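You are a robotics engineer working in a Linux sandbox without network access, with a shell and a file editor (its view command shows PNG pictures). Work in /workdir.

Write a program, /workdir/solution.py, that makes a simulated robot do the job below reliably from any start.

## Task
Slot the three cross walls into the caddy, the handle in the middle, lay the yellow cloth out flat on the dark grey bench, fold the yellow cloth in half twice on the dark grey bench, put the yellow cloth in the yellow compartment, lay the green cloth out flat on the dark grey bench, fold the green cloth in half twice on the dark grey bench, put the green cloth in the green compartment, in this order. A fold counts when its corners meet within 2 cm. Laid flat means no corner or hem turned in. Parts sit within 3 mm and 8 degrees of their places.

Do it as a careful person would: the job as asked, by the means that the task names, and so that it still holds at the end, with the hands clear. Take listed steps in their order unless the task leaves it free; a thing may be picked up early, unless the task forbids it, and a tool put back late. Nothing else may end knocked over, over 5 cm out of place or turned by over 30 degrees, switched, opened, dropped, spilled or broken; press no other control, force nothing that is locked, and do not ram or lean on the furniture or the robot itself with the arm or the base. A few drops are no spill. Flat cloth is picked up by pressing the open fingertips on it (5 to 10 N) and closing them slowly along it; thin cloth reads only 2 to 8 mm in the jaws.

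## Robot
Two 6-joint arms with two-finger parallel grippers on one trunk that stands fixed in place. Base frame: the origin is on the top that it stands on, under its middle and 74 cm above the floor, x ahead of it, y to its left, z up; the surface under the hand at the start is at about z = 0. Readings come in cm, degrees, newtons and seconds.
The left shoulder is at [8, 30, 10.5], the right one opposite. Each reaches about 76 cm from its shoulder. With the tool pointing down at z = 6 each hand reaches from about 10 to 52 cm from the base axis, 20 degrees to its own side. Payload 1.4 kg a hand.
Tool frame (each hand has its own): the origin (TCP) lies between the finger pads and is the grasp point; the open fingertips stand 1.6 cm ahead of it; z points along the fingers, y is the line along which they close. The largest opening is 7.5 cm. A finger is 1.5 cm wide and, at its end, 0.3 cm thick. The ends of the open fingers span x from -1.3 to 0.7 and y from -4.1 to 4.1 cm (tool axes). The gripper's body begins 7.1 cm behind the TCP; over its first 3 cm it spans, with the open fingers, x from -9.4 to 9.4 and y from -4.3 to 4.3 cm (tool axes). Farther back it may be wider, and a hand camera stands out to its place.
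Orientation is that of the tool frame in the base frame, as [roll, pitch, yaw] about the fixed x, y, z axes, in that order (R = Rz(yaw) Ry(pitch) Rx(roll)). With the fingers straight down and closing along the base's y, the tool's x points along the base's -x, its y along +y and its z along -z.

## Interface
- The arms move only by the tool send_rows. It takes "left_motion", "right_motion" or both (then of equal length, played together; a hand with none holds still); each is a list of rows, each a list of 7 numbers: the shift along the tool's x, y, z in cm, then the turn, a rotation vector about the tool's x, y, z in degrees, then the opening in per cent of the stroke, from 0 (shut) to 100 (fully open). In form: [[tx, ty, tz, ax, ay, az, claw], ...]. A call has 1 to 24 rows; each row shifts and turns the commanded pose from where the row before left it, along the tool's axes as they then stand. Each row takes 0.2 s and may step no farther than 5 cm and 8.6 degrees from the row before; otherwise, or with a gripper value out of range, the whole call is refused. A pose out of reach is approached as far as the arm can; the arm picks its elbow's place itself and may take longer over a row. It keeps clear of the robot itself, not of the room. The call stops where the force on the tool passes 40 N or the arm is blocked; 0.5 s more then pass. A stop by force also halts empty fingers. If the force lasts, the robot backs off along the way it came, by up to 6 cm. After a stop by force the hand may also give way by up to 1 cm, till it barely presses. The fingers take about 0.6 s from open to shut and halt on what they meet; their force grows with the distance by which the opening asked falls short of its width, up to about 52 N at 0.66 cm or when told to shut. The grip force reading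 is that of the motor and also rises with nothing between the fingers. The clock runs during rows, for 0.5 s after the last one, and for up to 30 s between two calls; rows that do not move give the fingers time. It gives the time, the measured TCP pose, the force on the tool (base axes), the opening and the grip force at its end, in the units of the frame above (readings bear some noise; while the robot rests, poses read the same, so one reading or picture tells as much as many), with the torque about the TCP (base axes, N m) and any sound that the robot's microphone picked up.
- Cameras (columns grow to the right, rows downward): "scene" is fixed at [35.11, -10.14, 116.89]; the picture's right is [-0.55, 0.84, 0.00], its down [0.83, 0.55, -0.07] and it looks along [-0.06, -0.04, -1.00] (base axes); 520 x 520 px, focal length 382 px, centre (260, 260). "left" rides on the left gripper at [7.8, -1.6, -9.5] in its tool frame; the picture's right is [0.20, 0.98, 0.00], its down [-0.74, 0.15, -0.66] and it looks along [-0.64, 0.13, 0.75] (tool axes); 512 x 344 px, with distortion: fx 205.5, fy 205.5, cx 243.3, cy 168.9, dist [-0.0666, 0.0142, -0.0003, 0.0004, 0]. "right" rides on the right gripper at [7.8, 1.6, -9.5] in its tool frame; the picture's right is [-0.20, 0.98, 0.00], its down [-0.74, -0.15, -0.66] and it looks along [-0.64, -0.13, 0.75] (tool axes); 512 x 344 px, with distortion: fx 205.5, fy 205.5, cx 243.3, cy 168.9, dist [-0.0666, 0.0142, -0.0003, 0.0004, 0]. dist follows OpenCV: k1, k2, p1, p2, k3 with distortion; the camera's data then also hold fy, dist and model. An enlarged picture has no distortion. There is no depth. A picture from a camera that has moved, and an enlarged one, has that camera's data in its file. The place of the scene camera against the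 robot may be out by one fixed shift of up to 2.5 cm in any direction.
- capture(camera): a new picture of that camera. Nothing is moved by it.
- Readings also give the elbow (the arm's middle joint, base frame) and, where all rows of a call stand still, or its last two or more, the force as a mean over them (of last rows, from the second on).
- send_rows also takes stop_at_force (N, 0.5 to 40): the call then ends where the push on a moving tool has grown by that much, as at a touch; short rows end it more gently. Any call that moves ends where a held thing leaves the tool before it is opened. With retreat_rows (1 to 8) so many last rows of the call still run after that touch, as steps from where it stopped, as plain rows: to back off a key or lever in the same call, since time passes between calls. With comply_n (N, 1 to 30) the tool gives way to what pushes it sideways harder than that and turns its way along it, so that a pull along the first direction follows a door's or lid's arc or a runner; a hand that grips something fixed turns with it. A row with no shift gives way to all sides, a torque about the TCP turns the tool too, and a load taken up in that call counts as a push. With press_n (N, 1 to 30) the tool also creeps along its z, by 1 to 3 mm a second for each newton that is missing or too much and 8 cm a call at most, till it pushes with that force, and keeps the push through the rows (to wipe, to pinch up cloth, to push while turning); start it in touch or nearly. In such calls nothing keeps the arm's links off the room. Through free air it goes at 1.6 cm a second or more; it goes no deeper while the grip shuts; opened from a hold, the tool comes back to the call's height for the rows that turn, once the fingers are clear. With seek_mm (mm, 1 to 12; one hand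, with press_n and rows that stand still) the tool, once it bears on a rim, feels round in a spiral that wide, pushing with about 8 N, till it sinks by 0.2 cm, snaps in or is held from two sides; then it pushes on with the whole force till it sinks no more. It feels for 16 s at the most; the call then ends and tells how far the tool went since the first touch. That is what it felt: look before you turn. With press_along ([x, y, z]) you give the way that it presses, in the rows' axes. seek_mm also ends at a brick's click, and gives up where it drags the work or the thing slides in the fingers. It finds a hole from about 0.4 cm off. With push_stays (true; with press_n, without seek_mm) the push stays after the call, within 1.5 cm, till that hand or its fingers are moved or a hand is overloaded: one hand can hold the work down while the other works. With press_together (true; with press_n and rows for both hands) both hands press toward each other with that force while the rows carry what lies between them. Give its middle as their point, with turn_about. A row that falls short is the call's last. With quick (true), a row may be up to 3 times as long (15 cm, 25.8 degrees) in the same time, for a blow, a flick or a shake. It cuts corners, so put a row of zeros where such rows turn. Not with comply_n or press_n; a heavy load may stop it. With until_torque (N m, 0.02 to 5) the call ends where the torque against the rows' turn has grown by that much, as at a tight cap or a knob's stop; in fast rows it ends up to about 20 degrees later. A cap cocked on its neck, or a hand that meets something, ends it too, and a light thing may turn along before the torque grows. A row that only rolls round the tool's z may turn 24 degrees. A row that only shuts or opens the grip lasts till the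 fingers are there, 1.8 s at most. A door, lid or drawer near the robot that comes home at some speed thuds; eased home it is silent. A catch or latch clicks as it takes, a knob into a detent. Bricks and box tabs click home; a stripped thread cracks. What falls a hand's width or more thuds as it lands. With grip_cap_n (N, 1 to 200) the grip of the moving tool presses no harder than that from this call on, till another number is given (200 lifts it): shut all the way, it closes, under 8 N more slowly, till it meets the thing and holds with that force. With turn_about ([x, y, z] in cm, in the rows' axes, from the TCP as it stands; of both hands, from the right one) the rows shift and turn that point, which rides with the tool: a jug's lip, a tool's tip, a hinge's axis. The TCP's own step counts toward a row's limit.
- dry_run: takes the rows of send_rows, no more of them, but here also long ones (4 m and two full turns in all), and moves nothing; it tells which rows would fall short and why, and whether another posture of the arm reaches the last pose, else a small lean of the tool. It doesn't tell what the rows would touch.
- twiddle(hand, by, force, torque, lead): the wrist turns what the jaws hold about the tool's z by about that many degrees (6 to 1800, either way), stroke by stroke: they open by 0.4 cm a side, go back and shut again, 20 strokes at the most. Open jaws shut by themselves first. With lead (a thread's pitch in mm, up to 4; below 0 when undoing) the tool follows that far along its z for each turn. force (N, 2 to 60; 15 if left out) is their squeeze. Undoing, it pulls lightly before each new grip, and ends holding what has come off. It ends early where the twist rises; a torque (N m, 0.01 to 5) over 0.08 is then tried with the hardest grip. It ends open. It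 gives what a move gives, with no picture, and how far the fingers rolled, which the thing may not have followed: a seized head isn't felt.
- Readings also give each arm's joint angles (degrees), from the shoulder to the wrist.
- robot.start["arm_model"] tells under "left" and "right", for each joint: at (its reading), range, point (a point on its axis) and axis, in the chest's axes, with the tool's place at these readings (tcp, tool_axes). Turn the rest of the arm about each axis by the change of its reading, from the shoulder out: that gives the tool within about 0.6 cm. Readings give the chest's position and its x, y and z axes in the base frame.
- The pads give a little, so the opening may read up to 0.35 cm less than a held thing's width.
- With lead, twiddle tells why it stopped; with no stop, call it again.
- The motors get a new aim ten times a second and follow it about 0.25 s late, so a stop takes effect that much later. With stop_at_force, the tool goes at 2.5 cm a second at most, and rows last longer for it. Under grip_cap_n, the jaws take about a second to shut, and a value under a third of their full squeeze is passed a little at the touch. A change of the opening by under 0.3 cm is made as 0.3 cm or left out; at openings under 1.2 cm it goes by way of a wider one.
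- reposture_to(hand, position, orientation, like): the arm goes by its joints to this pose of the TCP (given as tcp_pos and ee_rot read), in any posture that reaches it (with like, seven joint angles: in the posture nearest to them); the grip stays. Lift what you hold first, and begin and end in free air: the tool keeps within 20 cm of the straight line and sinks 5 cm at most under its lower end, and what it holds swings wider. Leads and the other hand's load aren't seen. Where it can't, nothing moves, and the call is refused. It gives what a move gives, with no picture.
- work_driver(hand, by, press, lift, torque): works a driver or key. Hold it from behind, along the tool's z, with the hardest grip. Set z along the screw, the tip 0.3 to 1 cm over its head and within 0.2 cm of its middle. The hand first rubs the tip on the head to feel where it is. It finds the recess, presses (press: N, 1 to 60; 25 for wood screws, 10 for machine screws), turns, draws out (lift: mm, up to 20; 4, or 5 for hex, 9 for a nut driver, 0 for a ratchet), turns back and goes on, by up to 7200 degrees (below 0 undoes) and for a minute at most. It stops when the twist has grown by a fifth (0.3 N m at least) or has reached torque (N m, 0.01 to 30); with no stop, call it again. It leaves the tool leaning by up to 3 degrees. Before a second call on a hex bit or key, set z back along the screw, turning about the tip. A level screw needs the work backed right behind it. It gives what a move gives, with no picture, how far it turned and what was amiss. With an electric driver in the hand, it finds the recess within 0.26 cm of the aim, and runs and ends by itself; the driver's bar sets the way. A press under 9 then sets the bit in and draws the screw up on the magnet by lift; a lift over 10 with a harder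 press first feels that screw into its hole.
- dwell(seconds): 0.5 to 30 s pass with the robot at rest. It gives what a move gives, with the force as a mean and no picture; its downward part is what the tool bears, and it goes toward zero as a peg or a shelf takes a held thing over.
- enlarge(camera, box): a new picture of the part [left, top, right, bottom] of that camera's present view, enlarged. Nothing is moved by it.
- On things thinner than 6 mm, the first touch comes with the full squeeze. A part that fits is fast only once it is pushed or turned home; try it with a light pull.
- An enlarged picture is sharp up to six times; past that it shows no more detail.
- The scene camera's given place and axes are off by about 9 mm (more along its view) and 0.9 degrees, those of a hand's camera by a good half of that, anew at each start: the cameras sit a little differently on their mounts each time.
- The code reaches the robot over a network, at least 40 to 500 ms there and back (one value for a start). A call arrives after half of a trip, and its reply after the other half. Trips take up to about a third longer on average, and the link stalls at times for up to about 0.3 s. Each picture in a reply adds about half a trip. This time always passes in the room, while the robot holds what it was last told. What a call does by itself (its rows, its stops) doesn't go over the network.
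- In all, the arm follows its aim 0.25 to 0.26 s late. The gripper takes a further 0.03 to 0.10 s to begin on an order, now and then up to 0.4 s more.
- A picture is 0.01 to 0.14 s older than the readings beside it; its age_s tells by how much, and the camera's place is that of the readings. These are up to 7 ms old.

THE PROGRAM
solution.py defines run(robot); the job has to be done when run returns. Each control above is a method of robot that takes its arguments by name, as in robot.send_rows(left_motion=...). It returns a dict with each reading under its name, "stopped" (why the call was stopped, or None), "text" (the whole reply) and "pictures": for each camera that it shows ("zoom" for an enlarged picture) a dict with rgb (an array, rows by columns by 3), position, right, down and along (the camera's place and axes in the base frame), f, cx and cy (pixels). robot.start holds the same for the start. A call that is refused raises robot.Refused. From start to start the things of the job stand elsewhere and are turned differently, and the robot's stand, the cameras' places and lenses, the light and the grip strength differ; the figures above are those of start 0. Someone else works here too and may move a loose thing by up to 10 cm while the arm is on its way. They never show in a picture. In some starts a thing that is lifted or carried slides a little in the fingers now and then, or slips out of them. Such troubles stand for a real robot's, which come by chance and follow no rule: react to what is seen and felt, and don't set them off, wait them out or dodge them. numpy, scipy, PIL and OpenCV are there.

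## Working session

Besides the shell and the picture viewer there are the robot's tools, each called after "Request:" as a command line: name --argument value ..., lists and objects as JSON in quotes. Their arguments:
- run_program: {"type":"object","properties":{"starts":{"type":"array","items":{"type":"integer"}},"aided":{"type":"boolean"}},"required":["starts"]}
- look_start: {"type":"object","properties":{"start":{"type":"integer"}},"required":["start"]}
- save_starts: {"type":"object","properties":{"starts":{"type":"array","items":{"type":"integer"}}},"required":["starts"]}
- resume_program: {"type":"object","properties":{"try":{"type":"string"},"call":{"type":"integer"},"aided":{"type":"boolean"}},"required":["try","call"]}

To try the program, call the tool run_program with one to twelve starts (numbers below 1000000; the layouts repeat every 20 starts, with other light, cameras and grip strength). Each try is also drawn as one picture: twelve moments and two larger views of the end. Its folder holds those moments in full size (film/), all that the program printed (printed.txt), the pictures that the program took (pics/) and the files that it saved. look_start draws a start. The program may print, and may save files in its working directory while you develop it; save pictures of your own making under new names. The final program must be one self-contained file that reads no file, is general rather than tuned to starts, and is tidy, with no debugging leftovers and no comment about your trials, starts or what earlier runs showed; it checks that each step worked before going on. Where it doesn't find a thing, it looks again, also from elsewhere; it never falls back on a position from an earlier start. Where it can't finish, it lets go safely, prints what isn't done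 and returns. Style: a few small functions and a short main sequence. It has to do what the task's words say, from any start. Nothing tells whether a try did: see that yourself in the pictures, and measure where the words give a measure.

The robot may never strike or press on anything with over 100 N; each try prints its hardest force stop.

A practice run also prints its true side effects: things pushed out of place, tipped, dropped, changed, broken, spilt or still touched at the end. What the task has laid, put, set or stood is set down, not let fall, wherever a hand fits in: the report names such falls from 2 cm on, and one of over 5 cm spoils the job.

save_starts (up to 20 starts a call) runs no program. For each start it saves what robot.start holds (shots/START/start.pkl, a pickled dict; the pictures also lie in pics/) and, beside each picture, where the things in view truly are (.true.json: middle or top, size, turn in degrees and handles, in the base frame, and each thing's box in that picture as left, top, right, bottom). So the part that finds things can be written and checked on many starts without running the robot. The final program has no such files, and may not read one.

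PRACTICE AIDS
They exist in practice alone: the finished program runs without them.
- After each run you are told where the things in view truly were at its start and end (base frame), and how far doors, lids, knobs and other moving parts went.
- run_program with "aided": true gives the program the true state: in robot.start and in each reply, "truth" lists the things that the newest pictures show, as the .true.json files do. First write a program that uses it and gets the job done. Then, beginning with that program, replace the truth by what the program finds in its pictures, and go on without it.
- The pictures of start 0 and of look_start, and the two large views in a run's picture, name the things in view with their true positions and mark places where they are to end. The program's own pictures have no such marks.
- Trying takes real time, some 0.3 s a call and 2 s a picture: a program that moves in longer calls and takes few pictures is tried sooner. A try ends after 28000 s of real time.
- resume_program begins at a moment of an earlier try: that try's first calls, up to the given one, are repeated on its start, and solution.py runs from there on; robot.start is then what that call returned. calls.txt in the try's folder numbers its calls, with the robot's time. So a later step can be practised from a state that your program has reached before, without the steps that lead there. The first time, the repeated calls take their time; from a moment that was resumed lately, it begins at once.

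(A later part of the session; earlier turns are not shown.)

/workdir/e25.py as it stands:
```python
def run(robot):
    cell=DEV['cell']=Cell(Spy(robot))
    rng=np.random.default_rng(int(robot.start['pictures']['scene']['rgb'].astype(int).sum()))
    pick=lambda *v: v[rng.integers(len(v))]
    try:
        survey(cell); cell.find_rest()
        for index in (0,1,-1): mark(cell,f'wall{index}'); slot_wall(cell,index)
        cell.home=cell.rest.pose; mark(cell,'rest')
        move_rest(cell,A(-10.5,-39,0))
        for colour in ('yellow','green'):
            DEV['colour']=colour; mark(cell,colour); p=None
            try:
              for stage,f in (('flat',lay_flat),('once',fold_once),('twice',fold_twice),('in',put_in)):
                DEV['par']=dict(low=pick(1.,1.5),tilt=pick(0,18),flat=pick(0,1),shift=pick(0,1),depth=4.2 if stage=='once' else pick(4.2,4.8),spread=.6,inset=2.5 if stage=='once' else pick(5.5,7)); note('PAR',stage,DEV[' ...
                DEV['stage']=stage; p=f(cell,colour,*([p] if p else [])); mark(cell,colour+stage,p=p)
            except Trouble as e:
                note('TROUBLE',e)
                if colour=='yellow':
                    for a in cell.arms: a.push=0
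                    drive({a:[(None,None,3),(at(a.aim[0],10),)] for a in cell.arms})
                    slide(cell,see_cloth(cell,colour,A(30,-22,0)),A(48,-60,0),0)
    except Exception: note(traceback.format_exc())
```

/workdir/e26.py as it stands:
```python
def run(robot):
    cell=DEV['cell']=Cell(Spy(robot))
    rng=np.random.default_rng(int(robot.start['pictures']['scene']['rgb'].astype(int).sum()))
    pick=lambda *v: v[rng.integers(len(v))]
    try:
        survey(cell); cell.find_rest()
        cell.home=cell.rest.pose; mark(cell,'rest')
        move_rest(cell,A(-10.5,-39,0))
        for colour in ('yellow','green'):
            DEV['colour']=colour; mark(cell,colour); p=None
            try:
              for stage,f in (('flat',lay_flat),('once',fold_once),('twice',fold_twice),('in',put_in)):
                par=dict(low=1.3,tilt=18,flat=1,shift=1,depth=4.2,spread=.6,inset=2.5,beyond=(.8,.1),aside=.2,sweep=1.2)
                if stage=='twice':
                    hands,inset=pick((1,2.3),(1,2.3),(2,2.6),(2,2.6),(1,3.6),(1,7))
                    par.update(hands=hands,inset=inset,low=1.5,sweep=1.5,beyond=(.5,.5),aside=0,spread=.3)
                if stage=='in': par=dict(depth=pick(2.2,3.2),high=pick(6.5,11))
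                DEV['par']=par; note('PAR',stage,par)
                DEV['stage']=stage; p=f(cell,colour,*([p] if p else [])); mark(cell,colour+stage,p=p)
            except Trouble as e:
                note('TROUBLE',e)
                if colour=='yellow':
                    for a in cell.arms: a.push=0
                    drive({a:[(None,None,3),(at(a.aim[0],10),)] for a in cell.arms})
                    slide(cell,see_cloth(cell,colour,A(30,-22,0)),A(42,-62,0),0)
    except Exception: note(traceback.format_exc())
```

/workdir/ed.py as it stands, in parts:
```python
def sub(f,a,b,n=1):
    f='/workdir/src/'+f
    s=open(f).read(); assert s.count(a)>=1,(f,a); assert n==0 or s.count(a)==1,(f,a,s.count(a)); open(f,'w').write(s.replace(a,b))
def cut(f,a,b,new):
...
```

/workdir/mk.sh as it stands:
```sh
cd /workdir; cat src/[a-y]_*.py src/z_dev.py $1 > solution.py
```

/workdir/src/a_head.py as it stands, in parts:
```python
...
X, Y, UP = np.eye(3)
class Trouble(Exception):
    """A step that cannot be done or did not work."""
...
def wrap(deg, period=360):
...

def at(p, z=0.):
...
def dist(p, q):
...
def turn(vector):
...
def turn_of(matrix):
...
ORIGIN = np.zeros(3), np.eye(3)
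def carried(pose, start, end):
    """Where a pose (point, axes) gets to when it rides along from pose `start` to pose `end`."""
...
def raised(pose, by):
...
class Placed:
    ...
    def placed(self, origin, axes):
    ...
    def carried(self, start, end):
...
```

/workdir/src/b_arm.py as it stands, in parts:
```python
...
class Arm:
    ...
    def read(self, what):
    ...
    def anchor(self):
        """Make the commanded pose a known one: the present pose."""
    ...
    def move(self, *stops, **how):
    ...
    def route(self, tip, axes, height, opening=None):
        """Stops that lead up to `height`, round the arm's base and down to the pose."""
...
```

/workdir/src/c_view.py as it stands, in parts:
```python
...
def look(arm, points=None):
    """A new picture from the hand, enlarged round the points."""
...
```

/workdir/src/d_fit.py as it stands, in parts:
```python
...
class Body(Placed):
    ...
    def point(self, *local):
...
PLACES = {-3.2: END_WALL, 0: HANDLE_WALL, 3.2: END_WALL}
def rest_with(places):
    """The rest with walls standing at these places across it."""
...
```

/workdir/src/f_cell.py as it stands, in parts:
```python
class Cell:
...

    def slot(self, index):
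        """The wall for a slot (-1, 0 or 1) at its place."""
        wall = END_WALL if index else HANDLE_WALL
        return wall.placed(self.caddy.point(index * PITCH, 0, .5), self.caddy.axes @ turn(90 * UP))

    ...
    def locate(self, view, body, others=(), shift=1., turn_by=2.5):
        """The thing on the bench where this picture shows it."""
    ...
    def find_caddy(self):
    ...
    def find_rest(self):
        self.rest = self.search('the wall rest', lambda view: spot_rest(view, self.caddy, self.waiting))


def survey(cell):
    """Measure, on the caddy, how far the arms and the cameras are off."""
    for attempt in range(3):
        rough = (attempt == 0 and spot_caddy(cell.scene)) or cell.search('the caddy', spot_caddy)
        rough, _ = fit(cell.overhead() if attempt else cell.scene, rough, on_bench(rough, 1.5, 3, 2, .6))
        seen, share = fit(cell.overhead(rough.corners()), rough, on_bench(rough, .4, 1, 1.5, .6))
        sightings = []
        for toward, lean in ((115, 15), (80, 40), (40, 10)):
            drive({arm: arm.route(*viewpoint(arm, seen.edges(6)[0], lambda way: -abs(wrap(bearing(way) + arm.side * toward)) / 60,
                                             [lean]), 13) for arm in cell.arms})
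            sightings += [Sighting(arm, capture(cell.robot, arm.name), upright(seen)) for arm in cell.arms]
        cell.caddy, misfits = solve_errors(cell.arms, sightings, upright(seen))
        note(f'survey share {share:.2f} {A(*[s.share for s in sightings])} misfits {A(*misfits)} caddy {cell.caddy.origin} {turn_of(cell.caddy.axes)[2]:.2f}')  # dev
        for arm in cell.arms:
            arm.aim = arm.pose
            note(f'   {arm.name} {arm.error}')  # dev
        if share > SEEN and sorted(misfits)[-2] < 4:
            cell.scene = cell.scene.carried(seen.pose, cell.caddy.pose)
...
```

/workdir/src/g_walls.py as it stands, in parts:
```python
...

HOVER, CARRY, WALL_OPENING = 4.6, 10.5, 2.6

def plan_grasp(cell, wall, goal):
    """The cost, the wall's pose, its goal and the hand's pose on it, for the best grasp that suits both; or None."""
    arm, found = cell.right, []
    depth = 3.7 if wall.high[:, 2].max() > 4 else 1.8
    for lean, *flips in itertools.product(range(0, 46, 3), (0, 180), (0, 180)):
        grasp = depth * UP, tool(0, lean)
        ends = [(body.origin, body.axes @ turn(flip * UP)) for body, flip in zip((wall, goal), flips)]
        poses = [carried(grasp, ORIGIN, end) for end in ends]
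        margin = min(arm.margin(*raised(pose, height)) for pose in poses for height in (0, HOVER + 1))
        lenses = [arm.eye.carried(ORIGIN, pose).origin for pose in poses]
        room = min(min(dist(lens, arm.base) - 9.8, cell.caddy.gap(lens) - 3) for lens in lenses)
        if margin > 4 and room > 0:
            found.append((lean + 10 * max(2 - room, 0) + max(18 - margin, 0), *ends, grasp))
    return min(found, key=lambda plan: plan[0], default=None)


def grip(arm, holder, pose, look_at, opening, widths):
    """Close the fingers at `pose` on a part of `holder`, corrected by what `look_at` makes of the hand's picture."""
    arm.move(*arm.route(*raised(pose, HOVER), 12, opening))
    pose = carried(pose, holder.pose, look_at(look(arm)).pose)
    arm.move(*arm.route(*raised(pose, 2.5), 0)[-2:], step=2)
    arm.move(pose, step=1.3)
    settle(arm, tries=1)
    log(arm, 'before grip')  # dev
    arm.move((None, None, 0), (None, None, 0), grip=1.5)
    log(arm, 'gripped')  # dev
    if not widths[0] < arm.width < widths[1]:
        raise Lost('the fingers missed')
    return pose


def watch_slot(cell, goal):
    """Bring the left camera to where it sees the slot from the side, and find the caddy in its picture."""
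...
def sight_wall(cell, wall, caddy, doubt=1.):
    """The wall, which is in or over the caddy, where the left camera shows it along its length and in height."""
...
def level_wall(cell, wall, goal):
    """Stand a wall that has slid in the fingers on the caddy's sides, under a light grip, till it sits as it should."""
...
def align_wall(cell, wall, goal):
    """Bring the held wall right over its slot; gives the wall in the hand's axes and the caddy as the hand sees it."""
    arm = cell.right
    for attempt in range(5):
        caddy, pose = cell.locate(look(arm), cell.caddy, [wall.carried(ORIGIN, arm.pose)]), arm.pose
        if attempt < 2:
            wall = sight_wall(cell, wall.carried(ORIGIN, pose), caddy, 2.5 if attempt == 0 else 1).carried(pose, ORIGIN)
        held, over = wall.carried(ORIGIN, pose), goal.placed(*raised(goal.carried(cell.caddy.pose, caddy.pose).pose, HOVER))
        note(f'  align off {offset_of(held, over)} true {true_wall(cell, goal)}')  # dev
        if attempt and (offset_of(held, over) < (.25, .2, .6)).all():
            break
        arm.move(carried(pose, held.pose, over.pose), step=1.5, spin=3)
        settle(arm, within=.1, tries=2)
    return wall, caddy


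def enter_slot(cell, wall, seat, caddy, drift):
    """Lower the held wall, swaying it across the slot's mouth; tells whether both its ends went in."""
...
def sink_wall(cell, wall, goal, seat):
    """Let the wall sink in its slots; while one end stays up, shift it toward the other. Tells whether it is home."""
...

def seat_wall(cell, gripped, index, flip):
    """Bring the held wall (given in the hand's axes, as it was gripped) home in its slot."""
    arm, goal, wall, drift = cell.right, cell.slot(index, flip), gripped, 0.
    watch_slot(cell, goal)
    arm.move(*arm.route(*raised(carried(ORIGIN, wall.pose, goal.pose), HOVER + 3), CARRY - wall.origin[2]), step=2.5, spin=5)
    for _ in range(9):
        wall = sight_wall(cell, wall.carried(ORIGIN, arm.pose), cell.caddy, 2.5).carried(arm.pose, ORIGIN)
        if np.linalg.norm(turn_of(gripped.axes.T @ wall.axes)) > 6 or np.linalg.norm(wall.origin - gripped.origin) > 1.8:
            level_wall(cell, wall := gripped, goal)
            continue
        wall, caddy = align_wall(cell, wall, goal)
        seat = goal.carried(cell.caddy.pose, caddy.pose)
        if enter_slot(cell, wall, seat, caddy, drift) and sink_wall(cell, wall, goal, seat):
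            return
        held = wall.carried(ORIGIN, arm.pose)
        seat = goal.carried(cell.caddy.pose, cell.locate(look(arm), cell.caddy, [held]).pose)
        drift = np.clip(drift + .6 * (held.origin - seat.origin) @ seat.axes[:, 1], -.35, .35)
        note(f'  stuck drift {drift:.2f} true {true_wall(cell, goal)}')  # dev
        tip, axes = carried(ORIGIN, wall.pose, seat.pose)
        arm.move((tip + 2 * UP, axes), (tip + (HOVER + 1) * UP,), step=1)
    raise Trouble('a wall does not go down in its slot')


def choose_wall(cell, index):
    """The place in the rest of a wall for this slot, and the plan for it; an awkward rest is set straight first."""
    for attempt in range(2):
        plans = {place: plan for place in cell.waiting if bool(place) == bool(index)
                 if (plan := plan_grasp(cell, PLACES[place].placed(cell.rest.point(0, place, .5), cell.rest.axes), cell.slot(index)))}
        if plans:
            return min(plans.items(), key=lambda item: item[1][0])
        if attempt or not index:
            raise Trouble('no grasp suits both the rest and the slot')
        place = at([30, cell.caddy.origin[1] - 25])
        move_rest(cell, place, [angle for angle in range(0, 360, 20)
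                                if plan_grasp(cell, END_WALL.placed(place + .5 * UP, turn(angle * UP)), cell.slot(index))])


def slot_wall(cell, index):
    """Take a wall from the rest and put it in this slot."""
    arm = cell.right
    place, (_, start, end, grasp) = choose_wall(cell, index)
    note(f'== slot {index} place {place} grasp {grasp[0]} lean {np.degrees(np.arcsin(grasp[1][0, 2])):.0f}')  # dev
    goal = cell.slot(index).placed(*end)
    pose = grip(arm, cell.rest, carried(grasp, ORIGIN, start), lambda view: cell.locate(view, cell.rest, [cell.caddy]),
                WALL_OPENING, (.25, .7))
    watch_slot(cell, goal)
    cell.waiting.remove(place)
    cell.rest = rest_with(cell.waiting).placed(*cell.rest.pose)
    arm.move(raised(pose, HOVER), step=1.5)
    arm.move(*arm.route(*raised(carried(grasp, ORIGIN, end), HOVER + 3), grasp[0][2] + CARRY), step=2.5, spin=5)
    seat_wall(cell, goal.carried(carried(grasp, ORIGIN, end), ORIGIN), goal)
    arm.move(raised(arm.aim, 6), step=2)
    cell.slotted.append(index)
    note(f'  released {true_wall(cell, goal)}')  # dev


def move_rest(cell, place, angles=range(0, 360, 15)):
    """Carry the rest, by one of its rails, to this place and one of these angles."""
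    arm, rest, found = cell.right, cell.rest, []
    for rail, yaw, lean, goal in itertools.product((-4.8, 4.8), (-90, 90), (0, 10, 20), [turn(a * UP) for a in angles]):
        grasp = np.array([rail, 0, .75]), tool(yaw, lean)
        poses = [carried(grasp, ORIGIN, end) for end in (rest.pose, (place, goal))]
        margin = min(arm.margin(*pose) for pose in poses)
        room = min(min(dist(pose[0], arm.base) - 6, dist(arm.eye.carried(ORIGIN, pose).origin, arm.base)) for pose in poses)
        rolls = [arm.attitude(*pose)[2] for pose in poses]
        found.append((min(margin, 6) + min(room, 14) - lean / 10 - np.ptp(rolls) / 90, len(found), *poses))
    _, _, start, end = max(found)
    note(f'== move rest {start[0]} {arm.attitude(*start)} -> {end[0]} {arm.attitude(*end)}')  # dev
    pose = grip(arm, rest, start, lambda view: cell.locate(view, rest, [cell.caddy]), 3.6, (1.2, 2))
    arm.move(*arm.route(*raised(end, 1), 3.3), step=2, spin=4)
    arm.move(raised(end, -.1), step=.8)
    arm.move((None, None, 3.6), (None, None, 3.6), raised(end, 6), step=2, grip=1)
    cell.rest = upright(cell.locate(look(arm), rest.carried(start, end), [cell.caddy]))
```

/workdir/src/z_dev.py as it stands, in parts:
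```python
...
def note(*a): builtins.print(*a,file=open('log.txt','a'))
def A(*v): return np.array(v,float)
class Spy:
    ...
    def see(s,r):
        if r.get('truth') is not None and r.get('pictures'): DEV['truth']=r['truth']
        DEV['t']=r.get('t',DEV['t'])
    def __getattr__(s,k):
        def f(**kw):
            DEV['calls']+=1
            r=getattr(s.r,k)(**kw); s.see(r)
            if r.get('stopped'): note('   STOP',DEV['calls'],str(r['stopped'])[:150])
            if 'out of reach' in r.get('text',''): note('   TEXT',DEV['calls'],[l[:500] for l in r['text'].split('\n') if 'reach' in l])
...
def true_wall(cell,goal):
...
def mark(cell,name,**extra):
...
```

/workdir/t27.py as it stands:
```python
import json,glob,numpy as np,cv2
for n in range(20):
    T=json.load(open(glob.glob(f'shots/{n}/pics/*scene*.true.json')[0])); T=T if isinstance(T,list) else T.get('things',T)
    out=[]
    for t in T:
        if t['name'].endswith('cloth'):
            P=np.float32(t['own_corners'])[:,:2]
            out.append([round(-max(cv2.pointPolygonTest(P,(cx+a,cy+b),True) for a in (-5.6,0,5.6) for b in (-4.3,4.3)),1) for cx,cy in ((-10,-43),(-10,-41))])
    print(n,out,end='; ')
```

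```bash
cd /workdir && PYTHONPATH=. python3 - <<'E'
from ed import *
f='g_walls.py'
sub(f,"HOVER, CARRY, WALL_OPENING = 4.6, 10.5, 2.6","HOVER, WALL_OPENING = 4.6, 2.6")
sub(f,"""The cost, the wall's pose, its goal and the hand's pose on it, for the best grasp that suits both; or None.""",
"""The cost, the hand's pose on the wall and the turns of wall and goal, for the best grasp that suits both; or None.""")
sub(f,"max(18 - margin, 0), *ends, grasp))","max(18 - margin, 0), grasp, *flips))")
sub(f,"""        if attempt < 2:
            wall = sight_wall(cell, wall.carried(ORIGIN, pose), caddy, 2.5 if attempt == 0 else 1).carried(pose, ORIGIN)""",
"""        if attempt == 1:
            wall = sight_wall(cell, wall.carried(ORIGIN, pose), caddy).carried(pose, ORIGIN)""")
cut(f,"def seat_wall(","def choose_wall(",'''def seat_wall(cell, gripped, index, flip):
    """Bring a wall (given in the hand's axes, as it was gripped) home in its slot."""
    arm, goal, wall, drift = cell.right, cell.slot(index, flip), gripped, 0.
    watch_slot(cell, goal)
    tip, axes = carried(ORIGIN, wall.pose, goal.pose)
    arm.move(*arm.route(tip + (HOVER + 3) * UP, axes, tip[2] + 10), step=2.5, spin=5)
    if not holds_wall(arm):
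        arm.move((tip + HOVER * UP, None, WALL_OPENING))
        if sink_wall(cell, wall, goal, goal.carried(cell.caddy.pose, cell.locate(look(arm), cell.caddy, [goal]).pose)):
            return
        arm.move((tip + (HOVER + 1) * UP,), step=1)
    for _ in range(9):
        wall = sight_wall(cell, wall.carried(ORIGIN, arm.pose), cell.caddy, 2.5).carried(arm.pose, ORIGIN)
        if np.linalg.norm(turn_of(gripped.axes.T @ wall.axes)) > 6 or np.linalg.norm(wall.origin - gripped.origin) > 1.8:
            level_wall(cell, wall := gripped, goal)
            continue
        wall, caddy = align_wall(cell, wall, goal)
        seat = goal.carried(cell.caddy.pose, caddy.pose)
        if enter_slot(cell, wall, seat, caddy, drift) and sink_wall(cell, wall, goal, seat):
            return
        held = wall.carried(ORIGIN, arm.pose)
        seat = goal.carried(cell.caddy.pose, cell.locate(look(arm), cell.caddy, [held]).pose)
        drift = np.clip(drift + .6 * (held.origin - seat.origin) @ seat.axes[:, 1], -.35, .35)
        note(f'  stuck drift {drift:.2f} true {true_wall(cell, goal)}')  # dev
        tip, axes = carried(ORIGIN, wall.pose, seat.pose)
        arm.move((tip + 2 * UP, axes), (tip + (HOVER + 1) * UP,), step=1)
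    raise Trouble('a wall does not go down in its slot')


''')
cut(f,"def slot_wall(","def move_rest(",'''def take_wall(cell, index):
    """Lift a wall for this slot out of the rest; gives it in the hand's axes, and the turn that it is to have in the slot."""
    arm = cell.right
    place, (_, grasp, turned, flip) = choose_wall(cell, index)
    note(f'== slot {index} place {place} grasp {grasp[0]} lean {np.degrees(np.arcsin(grasp[1][0, 2])):.0f}')  # dev
    start = cell.rest.point(0, place, .5), cell.rest.axes @ turn(turned * UP)
    pose = grip(arm, cell.rest, carried(grasp, ORIGIN, start), lambda view: cell.locate(view, cell.rest, [cell.caddy]),
                WALL_OPENING, WALL_WIDTHS)
    arm.move(raised(pose, HOVER), step=1.5)
    cell.waiting.remove(place)
    cell.rest = rest_with(cell.waiting).placed(*cell.rest.pose)
    return PLACES[place].carried(grasp, ORIGIN), flip


def slot_wall(cell, index):
    """Take a wall from the rest and put it in this slot."""
    wall, flip = cell.persist(take_wall, index)
    cell.persist(seat_wall, wall, index, flip)
    cell.right.move(raised(cell.right.aim, 6), step=2)
    cell.slotted.append(index)
    note(f'  released {true_wall(cell, cell.slot(index))}')  # dev


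''')
sub(f,"HOVER, WALL_OPENING = 4.6, 2.6\n",'''HOVER, WALL_OPENING, WALL_WIDTHS = 4.6, 2.6, (.25, .7)


def holds_wall(arm):
    return arm.opening == 0 and WALL_WIDTHS[0] < arm.width < WALL_WIDTHS[1]
''')
sub(f,"""    if not widths[0] < arm.width < widths[1]:
""","""    if not widths[0] < arm.width < widths[1]:
        arm.move((None, None, opening), ())
""")
sub(f,"- np.ptp(rolls) / 90,","- np.ptp(rolls) / 90 + min(8 + min(pose[0][0] for pose in poses), 0),")
f='f_cell.py'
sub(f,"def slot(self, index):","def slot(self, index, flip=0):")
sub(f,"turn(90 * UP))","turn((90 + flip) * UP))")
sub(f,"""self.waiting))

""","""self.waiting))

    def persist(self, step, *what):
        \"\"\"Do a step; if it fails, lift the hands, look anew where things are and try again.\"\"\"
        for _ in range(2):
            try:
                return step(self, *what)
            except (Trouble, self.robot.Refused) as trouble:
                note('RETRY', step.__name__, repr(trouble))  # dev
                self.lift_hands()
                self.find_caddy()
                self.find_rest()
        return step(self, *what)

    def lift_hands(self):
        for arm in self.arms:
            arm.anchor()
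            arm.move((at(arm.aim[0], max(arm.aim[0][2], 12)),), step=1.5)

""")
sub('z_dev.py',"""        if r.get('truth') is not None and r.get('pictures'): DEV['truth']=r['truth']
""","""        if r.get('truth') is not None and r.get('pictures'):
            DEV['truth']=r['truth']
            for t in r['truth']:
                if t['name'] in ('cloth caddy','wall rest'):
                    now=np.r_[t['centre'][:2],t['yaw']]; old=DEV.setdefault(t['name'],now)
                    if dist(now,old)>.45 or abs(wrap(now[2]-old[2]))>1.5: note('   SHIFT',t['name'],old,now,'call',DEV['calls']); DEV[t['name']]=now
""")
E
python3 - <<'E'
s=open('/workdir/e26.py').read()
s=s.replace("        cell.home=cell.rest.pose; mark","        for index in (0,1,-1): mark(cell,f'wall{index}'); slot_wall(cell,index)\n        cell.home=cell.rest.pose; mark").replace("A(-10.5,-39,0)","A(-10,-42.5,0)")
open('/workdir/e26.py','w').write(s)
s=open('/workdir/t27.py').read().replace("P=np.float32(t['own_corners'])[:,:2]","P=np.ascontiguousarray(np.float32(t['own_corners'])[:,:2])")
open('/workdir/t27.py','w').write(s)
E
python3 t27.py; bash mk.sh e26.py; python3 mockc.py 420 0 1 4 11 12; SKIP=0 python3 mockc.py 700 1 4
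```

```text
0 [[32.0, 32.5], [11.0, 11.6]]; 1 [[28.9, 29.1], [6.8, 8.8]]; 2 [[28.3, 28.5], [-0.9, 0.2]]; 3 [[36.7, 37.1], [7.9, 9.5]]; 4 [[25.8, 25.8], [4.9, 6.9]]; 5 [[23.9, 23.9], [3.6, 5.6]]; 6 [[28.9, 29.3], [3.4, 4.8]]; 7 [[28.4, 28.8], [1.9, 2.1]]; 8 [[30.0, 30.2], [6.7, 8.5]]; 9 [[30.7, 31.2], [3.8, 4.1]]; 10 [[31.3, 31.6], [4.8, 5.1]]; 11 [[34.0, 34.5], [14.5, 16.4]]; 12 [[24.1, 24.3], [9.2, 10.6]]; 13 [[29.8, 29.8], [13.4, 14.4]]; 14 [[29.4, 30.0], [3.1, 4.5]]; 15 [[32.2, 32.8], [6.3, 7.1]]; 16 [[31.0, 31.2], [9.3, 11.0]]; 17 [[30.4, 31.1], [4.8, 5.1]]; 18 [[27.4, 27.8], [6.1, 8.1]]; 19 [[25.1, 25.3], [0.4, 2.4]]; 0 4
## rest call 14 t=16.4
== move rest [ 22.3  -14.16   0.75] [ -0.     0.   -30.38] -> [ -7.6  -46.66   0.75] [-0.    0.   20.77]
## yellow call 27 t=48.4
## yellowflat call 28 t=52.8
## yellowonce call 62 t=103.4
## yellowtwice call 120 t=208.6
## yellowin call 160 t=286.0
## green call 160 t=286.0
## greenflat call 161 t=287.8
## greenonce call 195 t=338.4
## greentwice call 253 t=444.0
## greenin call 293 t=521.8

1 17.6
## rest call 14 t=17.6
== move rest [ 15.3  -13.48   0.75] [-0.    0.   -5.36] -> [ -5.84 -44.9    0.75] [-0.    0.   -8.48]
## yellow call 27 t=46.8
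## yellowflat call 28 t=50.6
## yellowonce call 62 t=101.2
## yellowtwice call 120 t=206.4
## yellowin call 160 t=284.8
## green call 160 t=284.8
## greenflat call 161 t=286.6
## greenonce call 195 t=337.2
## greentwice call 249 t=429.4
## greenin call 289 t=506.6

4 =16.4
## rest call 14 t=16.4
== move rest [ 26.66 -22.6    0.75] [-0.    0.   72.76] -> [ -7.6  -46.66   0.75] [-0.    0.   20.77]
## yellow call 25 t=37.8
## yellowflat call 26 t=42.2
## yellowonce call 60 t=93.2
## yellowtwice call 118 t=198.2
## yellowin call 158 t=275.4
## green call 158 t=275.4
## greenflat call 159 t=277.2
## greenonce call 193 t=328.2
## greentwice call 244 t=419.8
## greenin call 284 t=497.8

11 8
## rest call 14 t=15.8
== move rest [ 24.38 -16.76   0.75] [ -0.     0.   -50.83] -> [ -7.6  -46.66   0.75] [-0.    0.   20.77]
## yellow call 27 t=48.6
## yellowflat call 28 t=53.0
## yellowonce call 62 t=103.6
## yellowtwice call 116 t=195.8
## yellowin call 156 t=273.8
## green call 156 t=273.8
## greenflat call 157 t=275.6
## greenonce call 191 t=326.2
## greentwice call 249 t=431.8
## greenin call 289 t=510.2

12 =16.6
## rest call 14 t=16.6
== move rest [ 32.49 -24.24   0.75] [-0.    0.   79.36] -> [ -7.6  -46.66   0.75] [-0.    0.   20.77]
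## yellow call 25 t=38.6
## yellowflat call 26 t=43.0
## yellowonce call 60 t=93.8
## yellowtwice call 118 t=198.8
## yellowin call 158 t=275.2
## green call 158 t=275.2
## greenflat call 159 t=277.0
## greenonce call 193 t=327.8
## greentwice call 247 t=420.0
## greenin call 287 t=498.4

1 ## wall0 call 14 t=17.6
## wall1 call 55 t=68.8
## wall-1 call 96 t=121.6
## rest call 138 t=175.4
== move rest [ 15.3  -13.48   0.75] [-0.    0.   -5.36] -> [ -5.84 -44.9    0.75] [-0.    0.   -8.48]
## yellow call 150 t=200.2
## yellowflat call 151 t=205.2
## yellowonce call 185 t=255.8
## yellowtwice call 243 t=361.0
## yellowin call 283 t=439.4
## green call 283 t=439.4
## greenflat call 284 t=441.2
## greenonce call 318 t=491.8
## greentwice call 372 t=584.0
## greenin call 412 t=661.2

4 ## wall0 call 14 t=16.4
RETRY take_wall Trouble('no grasp suits both the rest and the slot')
RETRY take_wall Trouble('no grasp suits both the rest and the slot')
  File "<string>", line 1479, in run
  File "<string>", line 1013, in slot_wall
  File "<string>", line 775, in persist
  File "<string>", line 1000, in take_wall
  File "<string>", line 991, in choose_wall
Trouble: no grasp suits both the rest and the slot
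```

```bash
cd /workdir && ls && wc -l src/*.py && cat e26.py && cat mk.sh
```

```text
__pycache__
an.py
an2.py
an3.py
an4.py
an5.py
an6.py
calfit.pkl
dev.py
e1.py
e10.py
e11.py
e12.py
e13.py
e14.py
e15.py
e16.py
e17.py
e18.py
e19.py
e2.py
e20.py
e21.py
e22.py
e23.py
e24.py
e25.py
e26.py
e3.py
e4.py
e5.py
e6.py
e7.py
e8.py
e9.py
ed.py
geo.py
kin.py
last.sh
lg.sh
lib.py
lib0.py
mk.sh
mock.py
mockc.py
mockr.py
mont.py
old
pics
pics.py
runs
sh.sh
shots
solution.py
src
start0
t1.py
t10.py
t11.py
t12.py
t13.py
t14.py
t15.py
t16.py
t17.py
t18.py
t19.py
t2.py
t20.py
t21.py
t22.py
t23.py
t24.py
t25.py
t26.py
t27.py
t3.py
t4.py
t5.py
t6.py
t7.py
t8.py
t9.py
v
x_lib.py
   98 src/a_head.py
  213 src/b_arm.py
   99 src/c_view.py
  231 src/d_fit.py
   67 src/e_calibrate.py
   94 src/f_cell.py
  234 src/g_walls.py
  329 src/h_cloth.py
  107 src/z_dev.py
 1472 total
def run(robot):
    cell=DEV['cell']=Cell(Spy(robot))
    rng=np.random.default_rng(int(robot.start['pictures']['scene']['rgb'].astype(int).sum()))
    pick=lambda *v: v[rng.integers(len(v))]
    try:
        survey(cell); cell.find_rest()
        for index in (0,1,-1): mark(cell,f'wall{index}'); slot_wall(cell,index)
        cell.home=cell.rest.pose; mark(cell,'rest')
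        move_rest(cell,A(-10,-42.5,0))
        for colour in ('yellow','green'):
            DEV['colour']=colour; mark(cell,colour); p=None
            try:
              for stage,f in (('flat',lay_flat),('once',fold_once),('twice',fold_twice),('in',put_in)):
                par=dict(low=1.3,tilt=18,flat=1,shift=1,depth=4.2,spread=.6,inset=2.5,beyond=(.8,.1),aside=.2,sweep=1.2)
                if stage=='twice':
                    hands,inset=pick((1,2.3),(1,2.3),(2,2.6),(2,2.6),(1,3.6),(1,7))
                    par.update(hands=hands,inset=inset,low=1.5,sweep=1.5,beyond=(.5,.5),aside=0,spread=.3)
                if stage=='in': par=dict(depth=pick(2.2,3.2),high=pick(6.5,11))
                DEV['par']=par; note('PAR',stage,par)
                DEV['stage']=stage; p=f(cell,colour,*([p] if p else [])); mark(cell,colour+stage,p=p)
            except Trouble as e:
                note('TROUBLE',e)
                if colour=='yellow':
                    for a in cell.arms: a.push=0
                    drive({a:[(None,None,3),(at(a.aim[0],10),)] for a in cell.arms})
                    slide(cell,see_cloth(cell,colour,A(30,-22,0)),A(42,-62,0),0)
    except Exception: note(traceback.format_exc())
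cd /workdir; cat src/[a-y]_*.py src/z_dev.py $1 > solution.py
```

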